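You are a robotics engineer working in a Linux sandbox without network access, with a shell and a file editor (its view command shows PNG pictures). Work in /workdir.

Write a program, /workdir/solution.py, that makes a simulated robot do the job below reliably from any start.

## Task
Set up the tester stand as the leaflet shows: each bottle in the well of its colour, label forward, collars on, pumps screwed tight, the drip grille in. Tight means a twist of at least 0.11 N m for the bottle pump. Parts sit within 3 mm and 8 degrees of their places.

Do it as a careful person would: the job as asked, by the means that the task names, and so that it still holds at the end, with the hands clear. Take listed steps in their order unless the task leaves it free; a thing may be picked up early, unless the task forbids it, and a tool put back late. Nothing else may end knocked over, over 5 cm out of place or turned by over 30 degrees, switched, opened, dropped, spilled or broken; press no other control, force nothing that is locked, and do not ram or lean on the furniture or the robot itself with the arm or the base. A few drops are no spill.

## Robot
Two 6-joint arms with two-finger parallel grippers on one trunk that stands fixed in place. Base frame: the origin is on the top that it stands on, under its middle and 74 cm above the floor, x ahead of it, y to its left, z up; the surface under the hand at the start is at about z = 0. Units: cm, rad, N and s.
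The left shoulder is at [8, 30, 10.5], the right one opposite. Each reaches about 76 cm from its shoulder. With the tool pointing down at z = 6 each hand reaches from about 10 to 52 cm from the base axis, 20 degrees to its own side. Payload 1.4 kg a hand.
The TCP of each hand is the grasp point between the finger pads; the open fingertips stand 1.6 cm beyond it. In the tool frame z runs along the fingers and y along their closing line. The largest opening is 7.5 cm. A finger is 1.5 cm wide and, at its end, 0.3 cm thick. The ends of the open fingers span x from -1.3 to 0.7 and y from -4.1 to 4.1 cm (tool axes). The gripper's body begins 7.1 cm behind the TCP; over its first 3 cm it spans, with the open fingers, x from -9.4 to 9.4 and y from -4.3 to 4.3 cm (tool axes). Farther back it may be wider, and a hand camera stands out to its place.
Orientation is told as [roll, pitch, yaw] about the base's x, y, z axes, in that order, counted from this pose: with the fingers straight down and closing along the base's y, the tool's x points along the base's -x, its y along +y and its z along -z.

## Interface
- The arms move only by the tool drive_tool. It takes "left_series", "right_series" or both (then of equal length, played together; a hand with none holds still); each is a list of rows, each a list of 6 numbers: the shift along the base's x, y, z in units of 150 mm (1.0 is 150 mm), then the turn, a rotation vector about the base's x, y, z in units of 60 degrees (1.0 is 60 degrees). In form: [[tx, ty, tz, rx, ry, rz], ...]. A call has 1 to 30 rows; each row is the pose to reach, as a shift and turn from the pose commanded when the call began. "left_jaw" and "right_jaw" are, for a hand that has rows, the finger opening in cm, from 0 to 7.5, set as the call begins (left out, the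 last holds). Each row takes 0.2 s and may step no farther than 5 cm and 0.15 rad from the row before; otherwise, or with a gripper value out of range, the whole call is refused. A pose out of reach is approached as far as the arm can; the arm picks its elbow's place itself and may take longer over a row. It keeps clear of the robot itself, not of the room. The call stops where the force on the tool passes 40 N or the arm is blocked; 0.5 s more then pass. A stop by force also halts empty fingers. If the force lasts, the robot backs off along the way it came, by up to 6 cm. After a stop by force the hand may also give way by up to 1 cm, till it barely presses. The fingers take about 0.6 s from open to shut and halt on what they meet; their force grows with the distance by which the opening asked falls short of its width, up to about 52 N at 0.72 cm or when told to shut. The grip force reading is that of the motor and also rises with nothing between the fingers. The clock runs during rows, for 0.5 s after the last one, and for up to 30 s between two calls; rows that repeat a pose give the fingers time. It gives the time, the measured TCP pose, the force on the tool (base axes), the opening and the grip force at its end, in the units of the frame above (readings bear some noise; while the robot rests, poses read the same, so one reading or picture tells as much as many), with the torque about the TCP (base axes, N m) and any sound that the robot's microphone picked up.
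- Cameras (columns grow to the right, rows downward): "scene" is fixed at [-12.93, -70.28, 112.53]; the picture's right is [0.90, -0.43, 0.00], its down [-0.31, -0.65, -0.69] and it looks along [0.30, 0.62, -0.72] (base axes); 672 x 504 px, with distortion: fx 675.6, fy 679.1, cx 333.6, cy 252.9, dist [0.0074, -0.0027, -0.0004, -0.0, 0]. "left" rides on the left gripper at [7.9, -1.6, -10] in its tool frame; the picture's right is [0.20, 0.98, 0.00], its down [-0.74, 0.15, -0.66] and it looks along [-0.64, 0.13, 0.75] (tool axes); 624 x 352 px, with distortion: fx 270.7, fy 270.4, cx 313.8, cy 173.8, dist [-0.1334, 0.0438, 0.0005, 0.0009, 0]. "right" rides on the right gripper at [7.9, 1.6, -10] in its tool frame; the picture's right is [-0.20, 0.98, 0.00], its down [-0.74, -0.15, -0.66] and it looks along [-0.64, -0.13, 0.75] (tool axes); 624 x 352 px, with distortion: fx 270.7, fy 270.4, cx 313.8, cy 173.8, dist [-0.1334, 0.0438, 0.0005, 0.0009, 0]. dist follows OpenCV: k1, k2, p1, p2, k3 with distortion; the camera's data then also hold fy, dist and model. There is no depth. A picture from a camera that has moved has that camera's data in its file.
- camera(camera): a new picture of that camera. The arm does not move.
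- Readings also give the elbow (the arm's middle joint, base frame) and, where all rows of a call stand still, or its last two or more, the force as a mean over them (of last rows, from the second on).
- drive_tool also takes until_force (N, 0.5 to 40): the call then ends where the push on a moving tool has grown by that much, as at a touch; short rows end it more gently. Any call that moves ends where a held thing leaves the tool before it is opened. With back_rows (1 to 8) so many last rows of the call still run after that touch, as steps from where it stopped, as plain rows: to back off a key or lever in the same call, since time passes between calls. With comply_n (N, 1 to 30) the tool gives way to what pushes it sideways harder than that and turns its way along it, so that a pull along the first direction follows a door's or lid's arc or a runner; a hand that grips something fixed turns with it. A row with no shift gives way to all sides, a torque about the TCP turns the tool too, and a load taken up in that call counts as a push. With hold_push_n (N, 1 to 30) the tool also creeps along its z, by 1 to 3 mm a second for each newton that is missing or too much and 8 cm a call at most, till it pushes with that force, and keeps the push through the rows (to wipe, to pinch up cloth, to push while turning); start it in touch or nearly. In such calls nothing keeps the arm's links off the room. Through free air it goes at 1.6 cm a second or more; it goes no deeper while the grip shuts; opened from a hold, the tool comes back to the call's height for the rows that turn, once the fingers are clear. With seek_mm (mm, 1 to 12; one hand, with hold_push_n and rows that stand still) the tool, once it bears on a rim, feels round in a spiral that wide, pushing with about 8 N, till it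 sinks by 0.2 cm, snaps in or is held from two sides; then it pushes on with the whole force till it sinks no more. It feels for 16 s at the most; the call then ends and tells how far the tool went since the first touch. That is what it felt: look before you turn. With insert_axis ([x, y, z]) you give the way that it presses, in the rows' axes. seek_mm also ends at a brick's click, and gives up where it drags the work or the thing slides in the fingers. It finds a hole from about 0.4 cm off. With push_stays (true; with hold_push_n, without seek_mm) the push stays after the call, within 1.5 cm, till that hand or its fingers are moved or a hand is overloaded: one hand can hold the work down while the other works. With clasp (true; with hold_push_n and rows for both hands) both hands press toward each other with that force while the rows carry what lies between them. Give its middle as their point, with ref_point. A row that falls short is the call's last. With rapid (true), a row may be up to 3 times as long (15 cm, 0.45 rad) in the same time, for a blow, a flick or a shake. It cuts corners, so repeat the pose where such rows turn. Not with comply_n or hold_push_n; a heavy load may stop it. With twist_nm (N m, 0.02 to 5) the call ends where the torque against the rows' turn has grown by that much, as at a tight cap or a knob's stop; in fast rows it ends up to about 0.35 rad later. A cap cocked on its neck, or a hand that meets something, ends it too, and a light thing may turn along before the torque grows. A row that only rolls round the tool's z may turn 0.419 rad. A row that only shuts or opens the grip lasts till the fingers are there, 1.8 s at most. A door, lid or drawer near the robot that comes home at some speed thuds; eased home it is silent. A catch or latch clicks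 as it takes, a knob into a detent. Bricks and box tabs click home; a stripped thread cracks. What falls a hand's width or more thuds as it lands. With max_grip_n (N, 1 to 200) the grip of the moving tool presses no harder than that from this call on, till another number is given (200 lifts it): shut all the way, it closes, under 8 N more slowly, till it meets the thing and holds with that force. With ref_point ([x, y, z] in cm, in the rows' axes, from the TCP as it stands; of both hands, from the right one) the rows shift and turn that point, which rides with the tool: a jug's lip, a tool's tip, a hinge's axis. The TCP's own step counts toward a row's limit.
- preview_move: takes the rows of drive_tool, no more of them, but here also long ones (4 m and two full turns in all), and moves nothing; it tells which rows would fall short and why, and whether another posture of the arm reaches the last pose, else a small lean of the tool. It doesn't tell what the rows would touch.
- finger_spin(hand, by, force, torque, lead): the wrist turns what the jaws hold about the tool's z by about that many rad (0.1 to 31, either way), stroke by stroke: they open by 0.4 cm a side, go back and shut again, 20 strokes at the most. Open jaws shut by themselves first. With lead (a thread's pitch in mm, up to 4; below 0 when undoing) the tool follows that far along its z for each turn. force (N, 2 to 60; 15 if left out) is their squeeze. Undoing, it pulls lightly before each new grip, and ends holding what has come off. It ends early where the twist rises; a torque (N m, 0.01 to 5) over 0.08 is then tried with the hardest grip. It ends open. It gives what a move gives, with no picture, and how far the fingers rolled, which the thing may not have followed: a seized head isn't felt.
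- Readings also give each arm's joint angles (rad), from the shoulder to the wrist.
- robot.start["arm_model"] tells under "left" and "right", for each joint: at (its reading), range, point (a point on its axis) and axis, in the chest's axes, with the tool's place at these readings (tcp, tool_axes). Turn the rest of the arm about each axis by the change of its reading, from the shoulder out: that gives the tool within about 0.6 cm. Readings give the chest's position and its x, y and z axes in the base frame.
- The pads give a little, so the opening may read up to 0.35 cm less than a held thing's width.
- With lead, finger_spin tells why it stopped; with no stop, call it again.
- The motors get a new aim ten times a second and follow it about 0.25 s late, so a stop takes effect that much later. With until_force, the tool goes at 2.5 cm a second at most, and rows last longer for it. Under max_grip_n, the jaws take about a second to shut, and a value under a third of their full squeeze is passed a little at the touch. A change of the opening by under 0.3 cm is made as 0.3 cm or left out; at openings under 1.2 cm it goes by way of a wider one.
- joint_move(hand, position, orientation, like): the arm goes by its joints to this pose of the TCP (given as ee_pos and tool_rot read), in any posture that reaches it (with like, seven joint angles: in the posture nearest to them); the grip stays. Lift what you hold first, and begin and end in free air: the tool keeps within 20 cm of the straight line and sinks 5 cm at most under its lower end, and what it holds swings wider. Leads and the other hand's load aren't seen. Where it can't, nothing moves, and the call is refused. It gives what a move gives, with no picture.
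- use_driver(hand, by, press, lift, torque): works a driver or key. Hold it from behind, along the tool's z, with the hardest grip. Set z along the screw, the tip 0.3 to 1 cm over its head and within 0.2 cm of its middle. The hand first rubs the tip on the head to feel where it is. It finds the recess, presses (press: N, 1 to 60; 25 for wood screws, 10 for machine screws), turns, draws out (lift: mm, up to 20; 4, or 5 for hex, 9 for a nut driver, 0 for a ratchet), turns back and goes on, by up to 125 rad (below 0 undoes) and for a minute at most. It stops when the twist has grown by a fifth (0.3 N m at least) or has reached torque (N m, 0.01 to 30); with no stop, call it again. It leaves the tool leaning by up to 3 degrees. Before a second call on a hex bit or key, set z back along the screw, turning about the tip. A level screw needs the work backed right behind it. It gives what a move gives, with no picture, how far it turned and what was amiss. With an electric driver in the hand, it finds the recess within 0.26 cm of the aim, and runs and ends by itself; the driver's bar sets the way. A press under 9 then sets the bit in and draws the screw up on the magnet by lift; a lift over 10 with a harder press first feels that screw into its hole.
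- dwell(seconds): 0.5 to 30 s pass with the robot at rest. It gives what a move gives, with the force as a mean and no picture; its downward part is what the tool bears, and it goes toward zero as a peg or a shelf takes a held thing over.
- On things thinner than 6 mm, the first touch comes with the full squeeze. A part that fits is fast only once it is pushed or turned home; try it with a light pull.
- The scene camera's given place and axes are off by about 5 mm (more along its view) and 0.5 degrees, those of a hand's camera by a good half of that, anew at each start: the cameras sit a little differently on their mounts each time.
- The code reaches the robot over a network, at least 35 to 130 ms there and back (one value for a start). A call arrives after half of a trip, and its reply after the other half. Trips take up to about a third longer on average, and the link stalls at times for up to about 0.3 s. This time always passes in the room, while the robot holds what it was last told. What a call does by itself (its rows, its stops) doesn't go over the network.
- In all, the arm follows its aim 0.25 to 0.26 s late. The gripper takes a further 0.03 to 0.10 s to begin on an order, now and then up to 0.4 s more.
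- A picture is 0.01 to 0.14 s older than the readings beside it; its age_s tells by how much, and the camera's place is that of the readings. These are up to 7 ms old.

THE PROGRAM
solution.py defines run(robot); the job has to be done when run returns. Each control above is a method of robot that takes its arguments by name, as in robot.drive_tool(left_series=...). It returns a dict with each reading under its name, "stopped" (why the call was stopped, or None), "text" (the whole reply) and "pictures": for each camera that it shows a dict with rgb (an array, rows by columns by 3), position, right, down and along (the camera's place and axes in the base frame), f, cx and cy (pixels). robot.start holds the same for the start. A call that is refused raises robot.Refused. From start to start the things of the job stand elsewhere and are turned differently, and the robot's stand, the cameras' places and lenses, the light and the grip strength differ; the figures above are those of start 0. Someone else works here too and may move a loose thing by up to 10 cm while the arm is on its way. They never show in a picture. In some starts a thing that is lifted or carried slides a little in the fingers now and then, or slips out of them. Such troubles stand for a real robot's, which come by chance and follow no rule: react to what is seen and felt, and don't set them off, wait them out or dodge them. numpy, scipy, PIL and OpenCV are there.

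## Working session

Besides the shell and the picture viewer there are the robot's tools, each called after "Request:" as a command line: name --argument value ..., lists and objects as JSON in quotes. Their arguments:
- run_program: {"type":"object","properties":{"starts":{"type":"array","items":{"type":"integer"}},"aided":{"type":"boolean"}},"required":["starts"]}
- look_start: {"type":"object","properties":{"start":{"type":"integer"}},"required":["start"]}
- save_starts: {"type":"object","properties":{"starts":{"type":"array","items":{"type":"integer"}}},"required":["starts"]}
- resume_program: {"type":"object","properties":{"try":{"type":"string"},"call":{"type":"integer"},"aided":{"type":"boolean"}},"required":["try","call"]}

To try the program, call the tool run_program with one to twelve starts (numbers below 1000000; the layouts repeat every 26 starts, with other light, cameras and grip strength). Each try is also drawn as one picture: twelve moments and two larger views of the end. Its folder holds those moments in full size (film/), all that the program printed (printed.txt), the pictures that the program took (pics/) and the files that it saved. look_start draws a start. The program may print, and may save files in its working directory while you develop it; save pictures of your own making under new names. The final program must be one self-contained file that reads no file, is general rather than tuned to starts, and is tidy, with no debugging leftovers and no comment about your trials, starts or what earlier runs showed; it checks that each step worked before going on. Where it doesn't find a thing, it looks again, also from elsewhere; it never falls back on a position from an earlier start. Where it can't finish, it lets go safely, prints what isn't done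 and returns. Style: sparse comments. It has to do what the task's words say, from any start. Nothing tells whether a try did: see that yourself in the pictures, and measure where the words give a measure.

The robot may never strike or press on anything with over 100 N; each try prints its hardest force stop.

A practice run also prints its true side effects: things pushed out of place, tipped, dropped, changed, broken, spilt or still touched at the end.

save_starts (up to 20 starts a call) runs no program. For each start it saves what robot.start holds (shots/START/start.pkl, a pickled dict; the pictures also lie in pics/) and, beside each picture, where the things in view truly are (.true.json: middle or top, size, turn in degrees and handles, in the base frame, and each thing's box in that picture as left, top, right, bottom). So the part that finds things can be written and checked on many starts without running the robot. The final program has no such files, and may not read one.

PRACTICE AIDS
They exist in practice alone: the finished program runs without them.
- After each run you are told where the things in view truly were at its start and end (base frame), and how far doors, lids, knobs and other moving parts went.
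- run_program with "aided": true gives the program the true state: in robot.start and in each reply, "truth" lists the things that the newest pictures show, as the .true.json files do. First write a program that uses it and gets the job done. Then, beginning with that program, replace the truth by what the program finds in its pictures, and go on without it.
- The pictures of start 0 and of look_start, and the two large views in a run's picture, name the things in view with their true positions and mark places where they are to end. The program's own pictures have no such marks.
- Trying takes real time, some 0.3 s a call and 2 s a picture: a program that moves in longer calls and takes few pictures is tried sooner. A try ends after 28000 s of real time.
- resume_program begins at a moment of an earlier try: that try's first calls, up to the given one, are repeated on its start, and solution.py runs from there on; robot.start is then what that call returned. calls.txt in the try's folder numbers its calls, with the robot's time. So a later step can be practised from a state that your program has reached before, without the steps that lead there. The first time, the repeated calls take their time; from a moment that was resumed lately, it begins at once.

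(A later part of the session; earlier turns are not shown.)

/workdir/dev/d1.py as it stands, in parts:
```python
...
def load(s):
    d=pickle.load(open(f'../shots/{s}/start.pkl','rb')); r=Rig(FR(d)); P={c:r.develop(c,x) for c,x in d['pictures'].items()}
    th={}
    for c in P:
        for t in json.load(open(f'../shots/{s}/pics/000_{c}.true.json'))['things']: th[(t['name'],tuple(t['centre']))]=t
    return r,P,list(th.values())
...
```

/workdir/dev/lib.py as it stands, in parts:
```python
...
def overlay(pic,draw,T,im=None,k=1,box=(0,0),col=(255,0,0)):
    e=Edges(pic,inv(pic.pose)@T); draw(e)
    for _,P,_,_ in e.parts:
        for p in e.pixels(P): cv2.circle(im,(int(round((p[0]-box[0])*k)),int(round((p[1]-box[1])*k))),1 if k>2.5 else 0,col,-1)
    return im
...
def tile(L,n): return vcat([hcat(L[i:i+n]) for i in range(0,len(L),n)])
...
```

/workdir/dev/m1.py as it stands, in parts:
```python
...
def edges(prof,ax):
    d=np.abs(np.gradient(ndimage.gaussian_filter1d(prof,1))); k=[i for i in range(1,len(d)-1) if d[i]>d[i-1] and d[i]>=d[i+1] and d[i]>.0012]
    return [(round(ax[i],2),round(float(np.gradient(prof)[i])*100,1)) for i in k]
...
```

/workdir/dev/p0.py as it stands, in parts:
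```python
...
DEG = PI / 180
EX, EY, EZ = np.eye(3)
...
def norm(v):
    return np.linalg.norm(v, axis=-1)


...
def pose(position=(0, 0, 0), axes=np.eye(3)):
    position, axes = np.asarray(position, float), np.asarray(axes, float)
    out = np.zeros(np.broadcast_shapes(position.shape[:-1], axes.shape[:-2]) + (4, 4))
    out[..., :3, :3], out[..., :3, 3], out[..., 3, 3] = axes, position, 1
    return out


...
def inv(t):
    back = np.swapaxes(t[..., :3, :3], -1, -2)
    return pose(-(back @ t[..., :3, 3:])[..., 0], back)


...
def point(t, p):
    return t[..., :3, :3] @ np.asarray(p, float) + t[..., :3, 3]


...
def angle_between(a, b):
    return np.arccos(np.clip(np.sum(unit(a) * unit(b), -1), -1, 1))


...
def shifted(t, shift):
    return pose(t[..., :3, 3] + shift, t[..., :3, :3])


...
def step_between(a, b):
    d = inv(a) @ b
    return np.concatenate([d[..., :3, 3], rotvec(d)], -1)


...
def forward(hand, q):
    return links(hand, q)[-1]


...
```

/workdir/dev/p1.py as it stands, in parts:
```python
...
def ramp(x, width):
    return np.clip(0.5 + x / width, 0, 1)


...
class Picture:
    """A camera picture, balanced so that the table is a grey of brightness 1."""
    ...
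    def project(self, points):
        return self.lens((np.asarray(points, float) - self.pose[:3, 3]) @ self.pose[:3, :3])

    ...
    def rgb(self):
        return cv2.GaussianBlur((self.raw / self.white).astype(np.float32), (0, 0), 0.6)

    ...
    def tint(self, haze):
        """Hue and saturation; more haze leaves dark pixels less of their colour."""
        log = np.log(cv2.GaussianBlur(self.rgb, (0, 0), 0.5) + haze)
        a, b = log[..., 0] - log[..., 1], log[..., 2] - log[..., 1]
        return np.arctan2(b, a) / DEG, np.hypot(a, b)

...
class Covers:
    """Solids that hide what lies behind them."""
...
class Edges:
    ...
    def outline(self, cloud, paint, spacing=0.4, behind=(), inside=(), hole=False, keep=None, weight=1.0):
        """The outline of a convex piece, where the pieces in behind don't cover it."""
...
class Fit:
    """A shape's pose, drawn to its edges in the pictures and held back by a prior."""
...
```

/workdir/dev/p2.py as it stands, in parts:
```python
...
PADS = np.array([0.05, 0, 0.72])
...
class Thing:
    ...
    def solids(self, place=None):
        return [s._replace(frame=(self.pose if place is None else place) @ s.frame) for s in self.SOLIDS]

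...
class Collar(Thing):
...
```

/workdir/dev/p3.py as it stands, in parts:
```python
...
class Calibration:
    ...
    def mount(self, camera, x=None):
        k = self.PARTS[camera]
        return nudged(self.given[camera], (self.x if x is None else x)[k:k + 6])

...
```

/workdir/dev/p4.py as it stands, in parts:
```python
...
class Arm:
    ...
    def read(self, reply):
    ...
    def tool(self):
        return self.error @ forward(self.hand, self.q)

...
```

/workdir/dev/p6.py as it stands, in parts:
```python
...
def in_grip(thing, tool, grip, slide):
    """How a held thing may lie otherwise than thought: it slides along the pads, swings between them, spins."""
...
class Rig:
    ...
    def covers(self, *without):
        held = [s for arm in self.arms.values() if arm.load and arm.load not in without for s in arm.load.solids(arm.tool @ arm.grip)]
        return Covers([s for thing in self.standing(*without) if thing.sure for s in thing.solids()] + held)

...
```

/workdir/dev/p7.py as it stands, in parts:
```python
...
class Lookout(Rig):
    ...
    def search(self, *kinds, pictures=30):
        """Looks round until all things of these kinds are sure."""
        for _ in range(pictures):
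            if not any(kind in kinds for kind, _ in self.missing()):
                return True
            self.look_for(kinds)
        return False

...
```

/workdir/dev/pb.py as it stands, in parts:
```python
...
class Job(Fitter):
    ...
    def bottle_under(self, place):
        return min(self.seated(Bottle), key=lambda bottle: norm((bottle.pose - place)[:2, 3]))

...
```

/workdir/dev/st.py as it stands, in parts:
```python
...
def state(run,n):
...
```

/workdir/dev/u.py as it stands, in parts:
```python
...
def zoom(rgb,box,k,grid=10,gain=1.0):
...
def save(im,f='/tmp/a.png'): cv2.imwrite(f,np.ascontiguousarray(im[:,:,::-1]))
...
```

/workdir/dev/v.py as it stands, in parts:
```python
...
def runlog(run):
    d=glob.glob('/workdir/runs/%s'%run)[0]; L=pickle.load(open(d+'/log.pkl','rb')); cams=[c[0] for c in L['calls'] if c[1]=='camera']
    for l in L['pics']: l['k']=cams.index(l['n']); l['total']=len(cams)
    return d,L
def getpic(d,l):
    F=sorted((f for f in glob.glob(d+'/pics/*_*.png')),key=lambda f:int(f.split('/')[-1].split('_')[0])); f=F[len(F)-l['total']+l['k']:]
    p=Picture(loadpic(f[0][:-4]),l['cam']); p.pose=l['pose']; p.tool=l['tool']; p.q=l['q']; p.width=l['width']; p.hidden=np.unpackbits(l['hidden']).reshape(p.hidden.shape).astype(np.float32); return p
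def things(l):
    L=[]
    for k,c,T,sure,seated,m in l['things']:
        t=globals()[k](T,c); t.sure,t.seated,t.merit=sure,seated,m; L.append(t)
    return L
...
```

```bash
cd /workdir/dev; cat > n1.py <<'E'
from st import *
# held things: believed against true tilt and place
for d in sorted(glob.glob('/workdir/runs/01[89]_*')):
    L=pickle.load(open(d+'/log.pkl','rb')); rows=[]
    for l in L['pics']:
        for h,g in l['grip'].items():
            if l['cam']!=h or 'things' not in l: continue
            T0=l['tool']@g; k,c,T,*_=min(l['things'],key=lambda t:norm((t[2]-T0)[:3,3]))
            if k!='Pump': continue
            C=[t for t in l['truth'] or [] if 'pump' in t['name']]
            if not C: continue
            ctr=point(T,(.73,0,-1.45)); t=min(C,key=lambda t:norm(np.array(t['centre'])-ctr))
            if norm(np.array(t['centre'])-ctr)>5: continue
            rows.append((l['n'],angle_between(T[:3,2],EZ)/DEG,t['tilt'],angle_between(T[:3,2],T0[:3,2])/DEG))
    print(d[-11:],len(rows),' '.join('#%d:%.0f/%d(j%.0f)'%r for r in rows if abs(r[1]-r[2])>4 or r[3]>4)[:420])
E
python n1.py
```

```text
/018_start1 27 #539:90/90(j4)
/018_start2 2 
/018_start4 29 #567:124/127(j31)
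/018_start6 34 
/018_start8 13 
/018_start9 27 #311:98/92(j1) #313:87/88(j6) #549:99/92(j6) #551:92/85(j0) #569:71/90(j22) #571:93/110(j0)
/019_start0 93 #643:95/88(j5) #657:89/93(j3) #659:1/6(j0) #661:0/6(j0) #665:0/6(j0) #668:0/6(j0) #671:0/5(j0) #676:0/5(j0) #686:14/6(j14) #691:1/10(j1) #698:7/5(j4) #708:3/8(j0) #713:2/7(j0) #720:7/5(j6) #743:5/5(j5) #753:1/6(j1) #850:0/5(j0) #853:0/5(j0) #858:0/5(j0) #863:0/5(j0) #868:0/5(j0) #876:0/5(j0) #881:0/5(j0) #884:0/5(j0) #888:0/5(j0) #891:0/5(j0) #896:0/5(j0) #900:1/5(j0) #930:1/5(j0) #935:1/5(j0) #940:0/5(j0) #987:34/4(
019_start10 0 
019_start11 34 #578:94/90(j0)
019_start12 43 #672:5/2(j4) #738:5/4(j5) #743:10/4(j10)
019_start13 49 #919:66/92(j25) #921:1/26(j1) #923:1/26(j1) #925:1/25(j1) #930:1/25(j1) #934:0/25(j0) #936:0/25(j0) #939:0/25(j0) #942:0/25(j0) #947:0/25(j0) #952:0/25(j0) #957:1/25(j0) #960:1/25(j1) #965:0/25(j1) #970:1/25(j0) #973:1/26(j0) #978:0/25(j0) #983:1/25(j1) #988:1/25(j1) #995:0/25(j0) #1000:0/25(j0) #1005:1/25(j0) #1008:0/26(j0) #1013:0/26(j0) #1018:0/26(j0) #1023:1/25(j0) #1030:1/25(j0) #1035:0/25(j0) #1040:0/25(j0) #10
019_start14 39 
/019_start2 26 
/019_start3 20 
/019_start5 0 
/019_start7 58 #366:97/92(j0) #368:90/89(j6) #685:7/1(j7) #687:2/7(j3) #691:0/5(j0) #697:1/5(j0) #701:0/5(j0) #703:1/5(j0) #706:0/5(j0) #710:0/5(j0) #714:1/5(j0) #718:0/5(j0) #720:0/5(j0) #724:1/5(j0) #727:0/5(j0) #733:0/5(j0) #738:0/5(j1) #743:0/5(j0) #760:6/7(j6)
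/019_start8 25 #439:94/93(j5)
/019_start9 34 #734:67/90(j24) #736:19/23(j18) #829:96/98(j5)
```

```bash
cd /workdir/dev; cat ins.py; python ins.py pump '01[89]*' | cut -c1-330; python ins.py grille '01[89]*' | cut -c1-200
```

```text
import sys,re,glob
for f in sorted(sum((glob.glob('/workdir/runs/%s/out.txt'%r) for r in sys.argv[2:]),[])):
    cur=None; out=[]
    for l in open(f):
        w=l.split()
        if len(w)>2 and w[1]=='PUT':
            cur=sys.argv[1] in l and 'FINAL' in l
            if cur: out.append('\n   %s %s%s:'%(w[0],'L' if ' left' in l else 'R',re.search(r'lean (\S+)',l)[1]))
        elif cur and len(w)>2 and w[1]=='sink':
            z=float(re.search(r'\((\S+) (\S+) (\S+)\|',l)[3]); out.append('%s%.2f'%('' if w[3]=='True' else '!',z))
        elif cur and len(w)>2 and w[1] in('SEAT','CONFIRM'): out.append('['+('T' if 'True' in l else 'F' if 'False' in l else 'N')+']')
    print(f.split('/')[-2][1:].replace('_start','/'),' '.join(out).replace('\n   ','| '))
18/1 | #283 L81: 4.99 0.05 [T] | #373 R81: !8.09 4.49 0.23 [T] | #460 L-77: 4.81 0.29 [T] | #555 L73: 4.85 0.18 [T]
18/2 
18/4 | #308 R73: 4.57 0.10 [T] | #390 R80: 4.75 -0.08 [T] | #468 R72: 4.73 -0.03 [T] | #583 R74: 4.47 0.04 [T]
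18/6 | #433 L82: 5.06 0.04 [T] | #534 L74: 4.79 -0.04 [T] | #625 L90: 4.75 0.02 [T] | #710 R-60: !7.74 !8.00 !8.24 !7.76 5.16 0.30 [T]
18/8 | #367 R81: 4.82 -0.10 [T] | #494 R-78: 4.61 0.17 [T]
18/9 | #362 R82: 4.89 0.09 [T] | #467 L82: 4.92 -0.05 [T] | #585 L82: 4.66 -0.18 [T]
19/0 | #337 R73: 4.85 0.11 [T] | #470 L81: 4.83 -0.06 [T] | #548 L82: 4.97 0.22 [T] | #657 L56: !6.78 !8.09 4.77 !0.38 !1.71 !0.81 | #754 L35: 4.49 !1.40 !1.27 | #806 L34: 4.95 !1.32 !1.27 !1.21 !1.20 !1.15 !1.15 !1.30 !0.99 | #963 L75: 4.79 -6.47 [N] [N] [N] | #1025 L82: 4.81 -0.19 [N] [N] [N]
19/10 
19/11 | #363 R81: 4.93 0.10 [T] | #494 R72: 4.51 0.10 [T] | #595 L73: 4.71 !0.81 !0.52 !0.74 -0.02 [T] | #723 R73: !8.11 4.74 0.30 [T] [T]
19/12 | #358 R81: 4.98 -0.04 [T] | #466 R81: 4.81 0.02 [T] | #556 R-77: 4.90 0.02 [T] | #659 L81: 3.71 !0.46 !0.39 !0.71 !0.60
19/13 | #441 R90: 4.80 0.28 [T] [N] [N] [N] [N] [N] [N] [N] [N] [N] | #640 R81: 4.92 0.13 [T] | #919 R48: 4.99 !1.30 !1.33 !1.48 !1.43 !1.41 !1.37 !1.27 !1.21
19/14 | #331 R82: 4.74 0.06 [T] | #468 L72: 4.42 !0.54 !0.58 !0.60 -0.11 [T] | #684 R81: 4.75 0.11 [T] | #788 R73: 4.58 0.17 [T] [T]
19/2 | #342 R82: 4.91 0.20 [T] | #421 R83: 4.72 0.23 [T] | #487 R-64: 4.74 0.17 [T] | #600 R71: 4.88 0.09 [T] [T]
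19/3 | #496 R71: 5.09 !0.92 0.12 [T] | #924 L89: 4.85 0.01 [T] [N] [N] [N] [N] [N] [N] [N] [N] [N] [N] [N] [N] [N] [N] [N] [N] [N] [N] [N] [N] [N] [N] [N] [N] [N] [N] [N] [N] [N] [N] [N] [N] [N] [N] [N] [N] [N] [N] [N] [N] [N] [N] [N] [N] [N] [N] [N] [N] [N] [N] [N] [N] [N] [N] [N] [N] [N] [N] [N] [N] [N] [N] [N] [N] [N] [N] [N]
19/5 
19/7 | #442 R72: 5.06 !0.72 !0.71 0.24 [T] | #579 L73: 4.86 0.10 [T] | #683 R89: | #685 R84: !6.96 !7.00 !8.40 !6.90 !7.01 !6.88 4.73 !1.01 !0.40 0.36 [F] [T] | #900 L82: 4.91 0.03 [T] [T]
19/8 | #352 L80: 4.84 0.21 [T] | #439 R81: 4.82 !0.59 -0.01 [T] | #551 R-79: 4.79 0.07 [T]
19/9 | #531 L81: 4.72 -0.05 [T] | #612 R83: 4.77 -0.01 [T] | #734 R49: | #736 R67: 4.93 -0.05 [T] | #829 R86: 4.75 -0.06 [T] [T]
18/1 | #43 L8: 0.05 [T]
18/2 | #64 R-0: 0.33 [F]
18/4 | #52 R8: 0.15 [T]
18/6 | #52 L24: 0.16 [T]
18/8 | #54 L8: 0.12 [T]
18/9 | #64 R8: 0.29 [T]
19/0 | #48 L0: 0.15 [T]
19/10 | #121 L8: | #124 L8: 0.25 [F] [F] | #159 L8: 0.24 [F] [F] | #193 L8: 0.20 [F] [F] | #235 L8: 0.07 [T]
19/11 | #48 L8: 0.03 [T]
19/12 | #55 L24: 0.24 [T]
19/13 | #124 R-16: 0.25 [F] [F] | #157 R16: !0.39 0.35 [F] [T]
19/14 | #60 L24: 0.36 [T]
19/2 | #69 R-0: 0.07 [T]
19/3 | #128 L7: 0.04 [T]
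19/5 | #56 L8: 0.16 [T]
19/7 | #64 L0: -0.04 [T]
19/8 | #68 L17: -0.16 [T]
19/9 | #60 R8: 0.32 [T]
```

```bash
cd /workdir/dev; cat > n2.py <<'E'
from st import *
# collar close-ups under different paints
import collections
_cl=Picture.classify
def cl(self,paint):
    if paint=='gold':
        hue,sat=self.tint(0.012); off=np.abs((hue+82+180)%360-180)
        return ramp(11-off,8)*ramp(sat-0.36-0.008/(self.light+.01),0.22)
    if paint=='gold2':
        hue,sat=self.tint(0.02); off=np.abs((hue+82+180)%360-180)
        return ramp(10-off,8)*ramp(sat-0.36,0.22)*ramp(self.rgb.max(2)-0.12,0.1)
    return _cl(self,paint)
Picture.classify=cl
def drawer(paint):
    def draw(edges):
        edges.outline(Collar.OUTSIDE, paint, 0.25)
        for ring, other in (Collar.BORE, Collar.BORE[::-1]): edges.outline(ring, paint, 0.25, inside=[other], hole=True)
    return draw
R=collections.defaultdict(list)
for run in ('019_start8','019_start3','019_start7','019_start0','019_start13','019_start9'):
    d,L=runlog(run); rng=np.random.default_rng(0)
    for l in L['pics']:
        if l['cam']=='scene' or 'things' not in l or l['n']>480: continue
        th=things(l); C=[t for t in th if isinstance(t,Collar) and norm(t.centre-l['pose'][:3,3])<19]
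        if not C: continue
        p=getpic(d,l)
        for t in C:
            if not any('collar' in u['name'] and norm(np.array(u['centre'])-t.centre)<1.5 for u in l['truth']): continue
            cov=Covers([s for o in th if o is not t and o.sure and not isinstance(o,Wall) for s in o.solids()])
            start=shifted(t.pose,rng.normal(0,.15,3)); F={k:Fit(drawer(k),start,[p],(.4,.4,.3,.03,.03,.01),(10,5,3,2,2),covers=cov) for k in ('yellow','any yellow','gold','gold2')}
            if F['yellow'].share<.35: continue
            for k,f in F.items(): R[k,t.pose[2,3]>8].append((f.quality,norm(f.pose[:3,3]-F['yellow'].pose[:3,3])))
for k,v in sorted(R.items(),key=lambda kv:kv[0][1]):
    v=np.array(v); print(k,len(v),'q pct',np.percentile(v[:,0],[2,10,25,50,75]).round(2),'diff',np.percentile(v[:,1],[50,90]).round(2))
E
python n2.py
cat > n3.py <<'E'
from st import *
import re
for run in ('019_start0','019_start12','019_start11','019_start14','019_start7','019_start8','019_start3'):
    d,L=runlog(run); O=open(d+'/out.txt').read()
    for m in re.finditer(r'#(\d+)   sink -0.2 False \(\S+ \S+ (\S+)\|',O):
        n=int(m[1]); l=[l for l in L['pics'] if l['n']>n][0]
        if not l['grip'] or l['cam'] not in l['grip']: continue
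        r,_,_,_=state(run,l['n']); p=getpic(d,l); a=r.arms[l['cam']]
        prev=[k for k in L['pics'] if k['n']<n][-1]
        err=prev['tool']@inv(forward(a.hand,prev['q']+a.zeros)); tool=err@forward(a.hand,l['q']+a.zeros); p.pose=tool@r.calibration.mount(a.hand)
        pump=tool@l['grip'][a.hand]; b=r.bottle_under(pump); parts=[t for t in r.things if t.seated and isinstance(t,(Bottle,Collar)) and norm((t.pose-b.pose)[:2,3])<2]
        rise=pump[2,3]-b.pose[2,3]-10.5-float(m[2])
        S=[[Fit(t.draw,shifted(t.pose,up*EZ),[p],(.25,.25,.15,.03,.03,.02),(6,4,2),covers=r.covers(*parts)).support for t in parts] for up in (0,rise)]
        tb=[(u['centre'][2],u['tilt']) for u in l['truth'] if b.colour in u['name']]
        print(run[4:],n,m[2],'rise %.2f'%rise,np.round(S).tolist(),tb)
        if run=='019_start0' and n>760: break
E
python n3.py; grep -h "SEAT grille" ../runs/01[89]_*/out.txt | cut -c1-80 | awk '{print $4,$5,$6,$7,$8,$9}' | tr '\n' ';'
```

```text
('yellow', np.False_) 90 q pct [0.16 0.56 0.67 0.78 0.87] diff [0. 0.]
('any yellow', np.False_) 90 q pct [0.61 0.68 0.8  0.87 0.92] diff [0.03 0.11]
('gold', np.False_) 90 q pct [0.61 0.69 0.83 0.88 0.92] diff [0.03 0.1 ]
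('gold2', np.False_) 90 q pct [0.64 0.76 0.82 0.88 0.91] diff [0.03 0.1 ]
('yellow', np.True_) 244 q pct [0.44 0.67 0.72 0.78 0.88] diff [0. 0.]
('any yellow', np.True_) 244 q pct [0.62 0.73 0.8  0.85 0.9 ] diff [0.04 0.1 ]
('gold', np.True_) 244 q pct [0.62 0.7  0.78 0.84 0.88] diff [0.03 0.08]
('gold2', np.True_) 244 q pct [0.6  0.7  0.79 0.85 0.88] diff [0.02 0.07]
start0 696 0.38 rise 0.20 [[38.0, 23.0], [38.0, 22.0]] [(6.7, 6)]
start0 718 1.71 rise 0.33 [[12.0, 1.0], [11.0, 2.0]] [(8.8, 5)]
start0 741 0.81 rise 0.11 [[21.0, 4.0], [22.0, 4.0]] [(8.8, 5)]
start0 785 1.40 rise 0.16 [[26.0, 6.0], [24.0, 8.0]] [(8.9, 3)]
start12 681 0.46 rise 1.01 [[56.0, 19.0], [25.0, 11.0]] [(6.5, 0)]
start12 685 0.39 rise 1.13 [[56.0, 20.0], [24.0, 5.0]] [(6.5, 0)]
start12 705 0.71 rise 0.94 [[42.0, 17.0], [23.0, 9.0]] [(6.7, 5)]
start12 726 0.60 rise 1.45 [[47.0, 22.0], [15.0, 2.0]] [(6.6, 4)]
start11 605 0.81 rise 1.21 [[34.0, 44.0], [12.0, 21.0]] [(6.5, 0)]
start11 617 0.52 rise 1.05 [[34.0, 54.0], [11.0, 22.0]] [(6.5, 0)]
start11 625 0.74 rise 0.84 [[33.0, 55.0], [10.0, 21.0]] [(6.5, 1)]
start14 485 0.54 rise 0.86 [[42.0, 41.0], [8.0, 18.0]] [(6.5, 0)]
start14 492 0.58 rise 0.97 [[34.0, 41.0], [7.0, 18.0]] [(6.5, 2)]
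start14 499 0.60 rise 0.76 [[29.0, 39.0], [6.0, 17.0]] [(6.6, 2)]
start7 463 0.72 rise 0.87 [[44.0, 25.0], [11.0, 4.0]] [(6.5, 1)]
start7 468 0.71 rise 0.91 [[42.0, 22.0], [12.0, 3.0]] [(6.5, 0)]
start7 758 1.01 rise 0.03 [[19.0, 32.0], [18.0, 33.0]] [(6.7, 6)]
start7 780 0.40 rise 1.28 [[26.0, 42.0], [3.0, 12.0]] [(6.6, 5)]
start8 466 0.59 rise 1.31 [[23.0, 45.0], [1.0, 13.0]] [(6.5, 0)]
start3 514 0.92 rise 0.43 [[55.0, 45.0], [46.0, 45.0]] [(6.5, 1)]
True (-0.06 -0.03 0.02|-0.3 -0.1 -0.0);False (-0.05 -0.09 0.37|-0.3 1.3 -0.1);False (-0.98 -0.01 0.26|1.2 1.2 -0.2);False (-0.25 -0.08 0.36|-0.3 1.3 0.1);False (-1.19 -0.02 0.27|0.6 1.3 0.2);False (-0.31 -0.03 0.37|-0.6 1.4 0.1);False (-1.25 0.05 0.26|0.7 1.2 0.1);True (0.09 0.09 0.08|0.2 -0.1 0.0);True (-0.05 0.04 0.08|0.3 0.1 0.0);True (-0.06 0.12 -0.03|1.9 -0.2 -0.2);True (-0.02 -0.08 0.09|-0.1 0.0 0.0);False (0.42 -0.09 0.29|-0.3 -0.9 0.0);False (0.40 -0.12 0.33|1.2 -1.1 -0.1);False (-0.85 0.03 0.35|-0.1 1.4 -0.0);True (0.20 0.07 0.20|1.0 0.7 -0.3);True (0.06 0.02 -0.02|-0.2 -0.3 -0.1);True (0.04 0.03 0.01|0.6 0.1 0.2);True (0.05 -0.02 0.02|-0.7 0.0 0.0);True (0.07 0.02 -0.01|1.0 0.1 0.2);True (0.09 -0.02 0.08|0.7 -0.1 -0.0);True (-0.05 -0.05 0.09|-0.2 0.1 0.0);True (0.05 0.02 -0.08|-1.0 -0.4 -0.0);True (0.00 0.03 -0.02|-1.5 0.1 -0.0);True (0.07 -0.02 0.04|0.2 0.1 0.1);True (-0.05 0.05 0.07|0.6 0.0 0.2);True (-0.02 0.05 0.04|-0.5 0.1 0.3);
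```

```bash
cd /workdir/dev; cat > n4.py <<'E'
from st import *
ims=[]
for run,n in (('018_start4',567),('018_start9',569),('019_start13',919),('019_start9',734),('019_start7',685),('019_start0',643),('019_start0',686),('019_start12',743)):
    r,d,L,l=state(run,n); h=l['cam']; a=r.arms[h]; p=getpic(d,l); t=a.load; tool=l['tool']; grip=l['grip'][h]; new=[T for k,c,T,*_ in l['things'] if k=='Pump']; new=min(new,key=lambda T:norm((T-tool@grip)[:3,3]))
    t.pose=tool@grip; cov=r.covers(t)
    f0=Fit(t.draw,tool@grip,[p],in_grip(t,tool,grip,.07),(4,3,2,2),covers=cov); f1=Fit(t.draw,new,[p],in_grip(t,tool,grip,.07),(2,2),covers=cov)
    print(run,n,'%.0f/%.0f'%(f0.support,f0.expected),'%.0f/%.0f'%(f1.support,f1.expected),(step_between(tool@grip,new)*(1,1,1,57,57,57)).round(1))
    P=point(tool,PADS); c=p.project([P])[0].round().astype(int); box=(c[0]-100,c[1]-100,c[0]+100,c[1]+100); im=zoom(p.raw,box,2,0,1.3); overlay(p,t.draw,f0.pose,im,2,box,(0,255,0)); overlay(p,t.draw,f1.pose,im,2,box); ims.append(im[::-1,::-1].copy())
save(tile(ims,4))
E
python n4.py
```

```text
018_start4 567 32/119 69/124 [ 0.1 -0.3  0.2 31.2 -0.4  6.2]
018_start9 569 52/87 76/100 [  0.4  -0.6   0.  -19.3  -9.3   3.8]
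019_start13 919 56/100 73/103 [-0.9 -0.1  0.2 -1.1 25.2  1.6]
019_start9 734 50/88 70/102 [  0.1  -0.7  -0.1 -22.7  -7.3  -0.7]
019_start7 685 23/75 32/76 [ 0.6 -0.7  0.6 -3.1 -5.9 -1.1]
019_start0 643 34/77 39/76 [ 0.  -0.2 -0.  -4.2 -1.8  2.9]
019_start0 686 14/48 20/47 [-0.6  0.   0.3 -0.7 13.5  0.3]
019_start12 743 11/24 21/36 [-0.1  0.3 -0.   9.2  3.7 -0.2]
```

View /tmp/a.png

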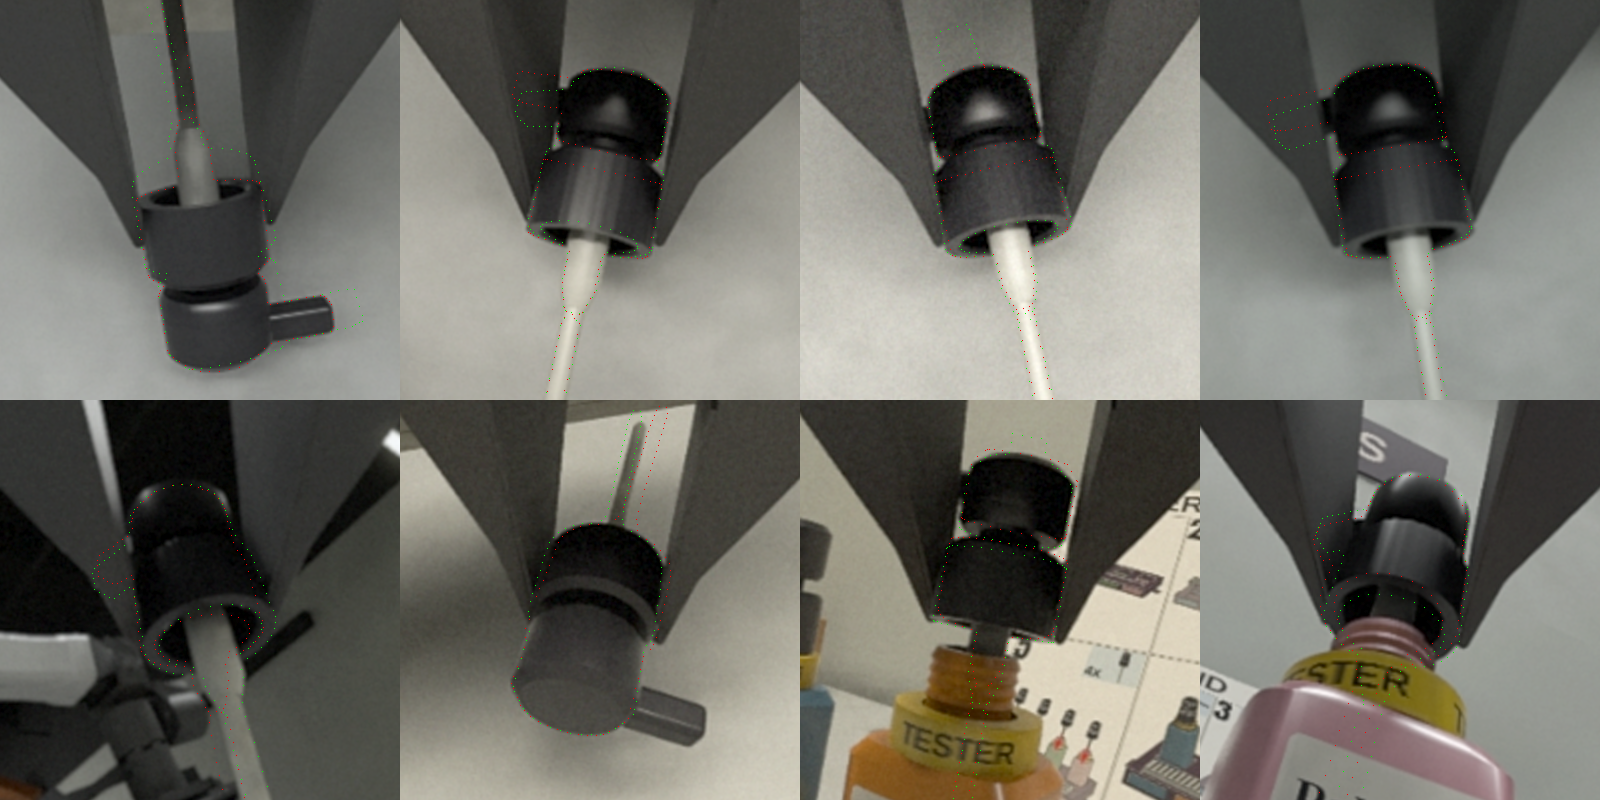

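```bash
cd /workdir/dev; mkdir -p bak19; cp p*.py bak19/; cat p0.py | sed -n 1,110p
```

```text
"""Sets up the tester stand: grille, bottles, collars and pumps, in the leaflet's order.

Lengths are in cm, angles in rad; a pose is a 4 x 4 matrix in the base frame.
"""
import contextlib
import itertools
import math
from collections import namedtuple
from functools import cached_property

import cv2
import numpy as np
from scipy import ndimage
from scipy.sparse.csgraph import dijkstra
from scipy.spatial.distance import cdist
from scipy.spatial.transform import Rotation

PI = math.pi
DEG = PI / 180
EX, EY, EZ = np.eye(3)
HANDS = ("left", "right")


# ---------------------------------------------------------------- geometry

def norm(v):
    return np.linalg.norm(v, axis=-1)


def unit(v):
    v = np.asarray(v, float)
    return v / np.maximum(norm(v), 1e-9)[..., None]


def wrap(angle):
    return (angle + PI) % (2 * PI) - PI


def rot(vector):
    return Rotation.from_rotvec(vector).as_matrix()


def rotvec(matrix):
    return Rotation.from_matrix(matrix[..., :3, :3]).as_rotvec()


def pose(position=(0, 0, 0), axes=np.eye(3)):
    position, axes = np.asarray(position, float), np.asarray(axes, float)
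    out = np.zeros(np.broadcast_shapes(position.shape[:-1], axes.shape[:-2]) + (4, 4))
    out[..., :3, :3], out[..., :3, 3], out[..., 3, 3] = axes, position, 1
    return out


def flat(x, y, yaw=0.0, z=0.0):
    return pose((x, y, z), rot(EZ * yaw))


def inv(t):
    back = np.swapaxes(t[..., :3, :3], -1, -2)
    return pose(-(back @ t[..., :3, 3:])[..., 0], back)


def carry(t, points):
    return np.asarray(points, float) @ np.swapaxes(t[..., :3, :3], -1, -2) + t[..., None, :3, 3]


def point(t, p):
    return t[..., :3, :3] @ np.asarray(p, float) + t[..., :3, 3]


def yaw_of(t):
    return math.atan2(t[1, 0], t[0, 0])


def angle_between(a, b):
    return np.arccos(np.clip(np.sum(unit(a) * unit(b), -1), -1, 1))


def axes_from(z, x):
    z = unit(z)
    y = unit(np.cross(z, x))
    return np.stack([np.cross(y, z), y, z + 0 * y], -1)


def shifted(t, shift):
    return pose(t[..., :3, 3] + shift, t[..., :3, :3])


def turned(t, vector, about):
    r = rot(vector)
    return pose(about - r @ np.asarray(about, float), r) @ t


def nudged(t, step):
    """The pose moved by step: a shift and a turn in its own axes."""
    return t @ pose(step[:3], rot(step[3:]))


def step_between(a, b):
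    d = inv(a) @ b
    return np.concatenate([d[..., :3, 3], rotvec(d)], -1)


def blend(a, b, shares):
    shares = np.asarray(shares, float)[:, None]
    turn = rotvec(b[:3, :3] @ a[:3, :3].T)
    return pose(a[:3, 3] + shares * (b[:3, 3] - a[:3, 3]), rot(shares * turn) @ a[:3, :3])


def grid(*axes):
```

```bash
cd /workdir/dev; python - <<'E'
import glob,re,numpy as np
E=[]
for f in sorted(glob.glob('/workdir/runs/01[89]_*/out.txt')):
    for l in open(f):
        m=re.search(r'hover.*err \((\S+) (\S+) (\S+)\|',l)
        if m and not ('start0' in f and int(l.split()[0][1:])>657) and not ('start13' in f and int(l.split()[0][1:])>900): E.append((np.linalg.norm([float(x) for x in m.groups()]),f.split('/')[3],l.split()[0]))
E.sort(); print(np.percentile([e[0] for e in E],[50,75,90,97]).round(2)); print([(round(float(e[0]),2),)+e[1:] for e in E[-14:]])
E
sed -n '/#659 PUT/,/#750/p' ../runs/019_start12/out.txt | cut -c1-130 | head -20
```

```text
[0.12 0.2  0.28 0.42]
[(0.41, '018_start8', '#395'), (0.41, '019_start14', '#490'), (0.42, '019_start12', '#683'), (0.42, '019_start14', '#497'), (0.43, '019_start2', '#357'), (0.48, '019_start7', '#224'), (0.49, '019_start7', '#467'), (0.5, '019_start7', '#219'), (0.72, '019_start12', '#704'), (0.78, '019_start7', '#482'), (0.87, '019_start7', '#791'), (0.99, '019_start7', '#757'), (0.99, '019_start7', '#779'), (1.13, '019_start12', '#724')]
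#659 PUT pump left cost 0.4 lean 81 open 5.4 FINAL t 1021
#667   hover (0.05 0.11 0.01|-0.2 -0.4 0.0)  err (-0.00 -0.00 0.00|-0.0 0.0 -0.0)
#670   sink 4.8 True (-0.03 0.03 3.71|1.5 -0.8 -0.0) [0.1, 0.4, 1.5]
#672   load True q 0.71 (-0.12 0.25 -0.05|3.8 2.2 -2.3)
#679   hover (-0.08 0.03 0.03|-0.3 0.2 0.0)  err (0.32 -0.07 -0.20|-0.0 -0.0 -0.0)
#681   sink -0.2 False (-0.11 -0.01 0.46|-0.7 0.4 0.1) [-1.1, -0.3, 2.1]
#683   hover (0.04 0.01 0.12|0.5 -0.3 0.0)  err (0.37 -0.07 -0.18|-0.0 0.0 -0.0)
#685   sink -0.2 False (-0.23 -0.18 0.39|-0.9 0.4 -0.1) [-1.6, 0.6, 1.9]
#704   hover (-0.18 -0.02 -0.02|-0.4 0.2 -0.0)  err (0.28 -0.13 -0.65|0.0 0.0 -0.0)
#705   sink -0.2 False (-0.19 -0.21 0.71|-1.2 0.5 -0.1) [-3.4, -0.2, 2.6]
#724   hover (0.07 -0.02 0.07|0.0 -0.2 0.0)  err (0.59 -0.05 -0.96|-0.0 0.0 -0.0)
#726   sink -0.2 False (-0.16 -0.20 0.60|-0.9 0.3 -0.0) [-2.1, 0.2, 1.6]
#738   load True q 0.80 (-0.06 0.09 -0.03|4.0 2.2 -0.0)
#743   load True q 0.63 (-0.10 0.35 -0.02|9.2 3.7 -0.2)
the left arm was stopped: stopped in row 2 (left hand): the force on the tool passed its limit at 41 N (the readings are from afte
#747 TROUBLE the left arm was stopped: stopped in row 2 (left hand): the force on the tool passed its limit at 41 N (the re 
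there is no place for the pump as it is held
#747 TROUBLE there is no place for the pump as it is held 
there is no place for the pump as it is held
#747 TROUBLE there is no place for the pump as it is held 
```

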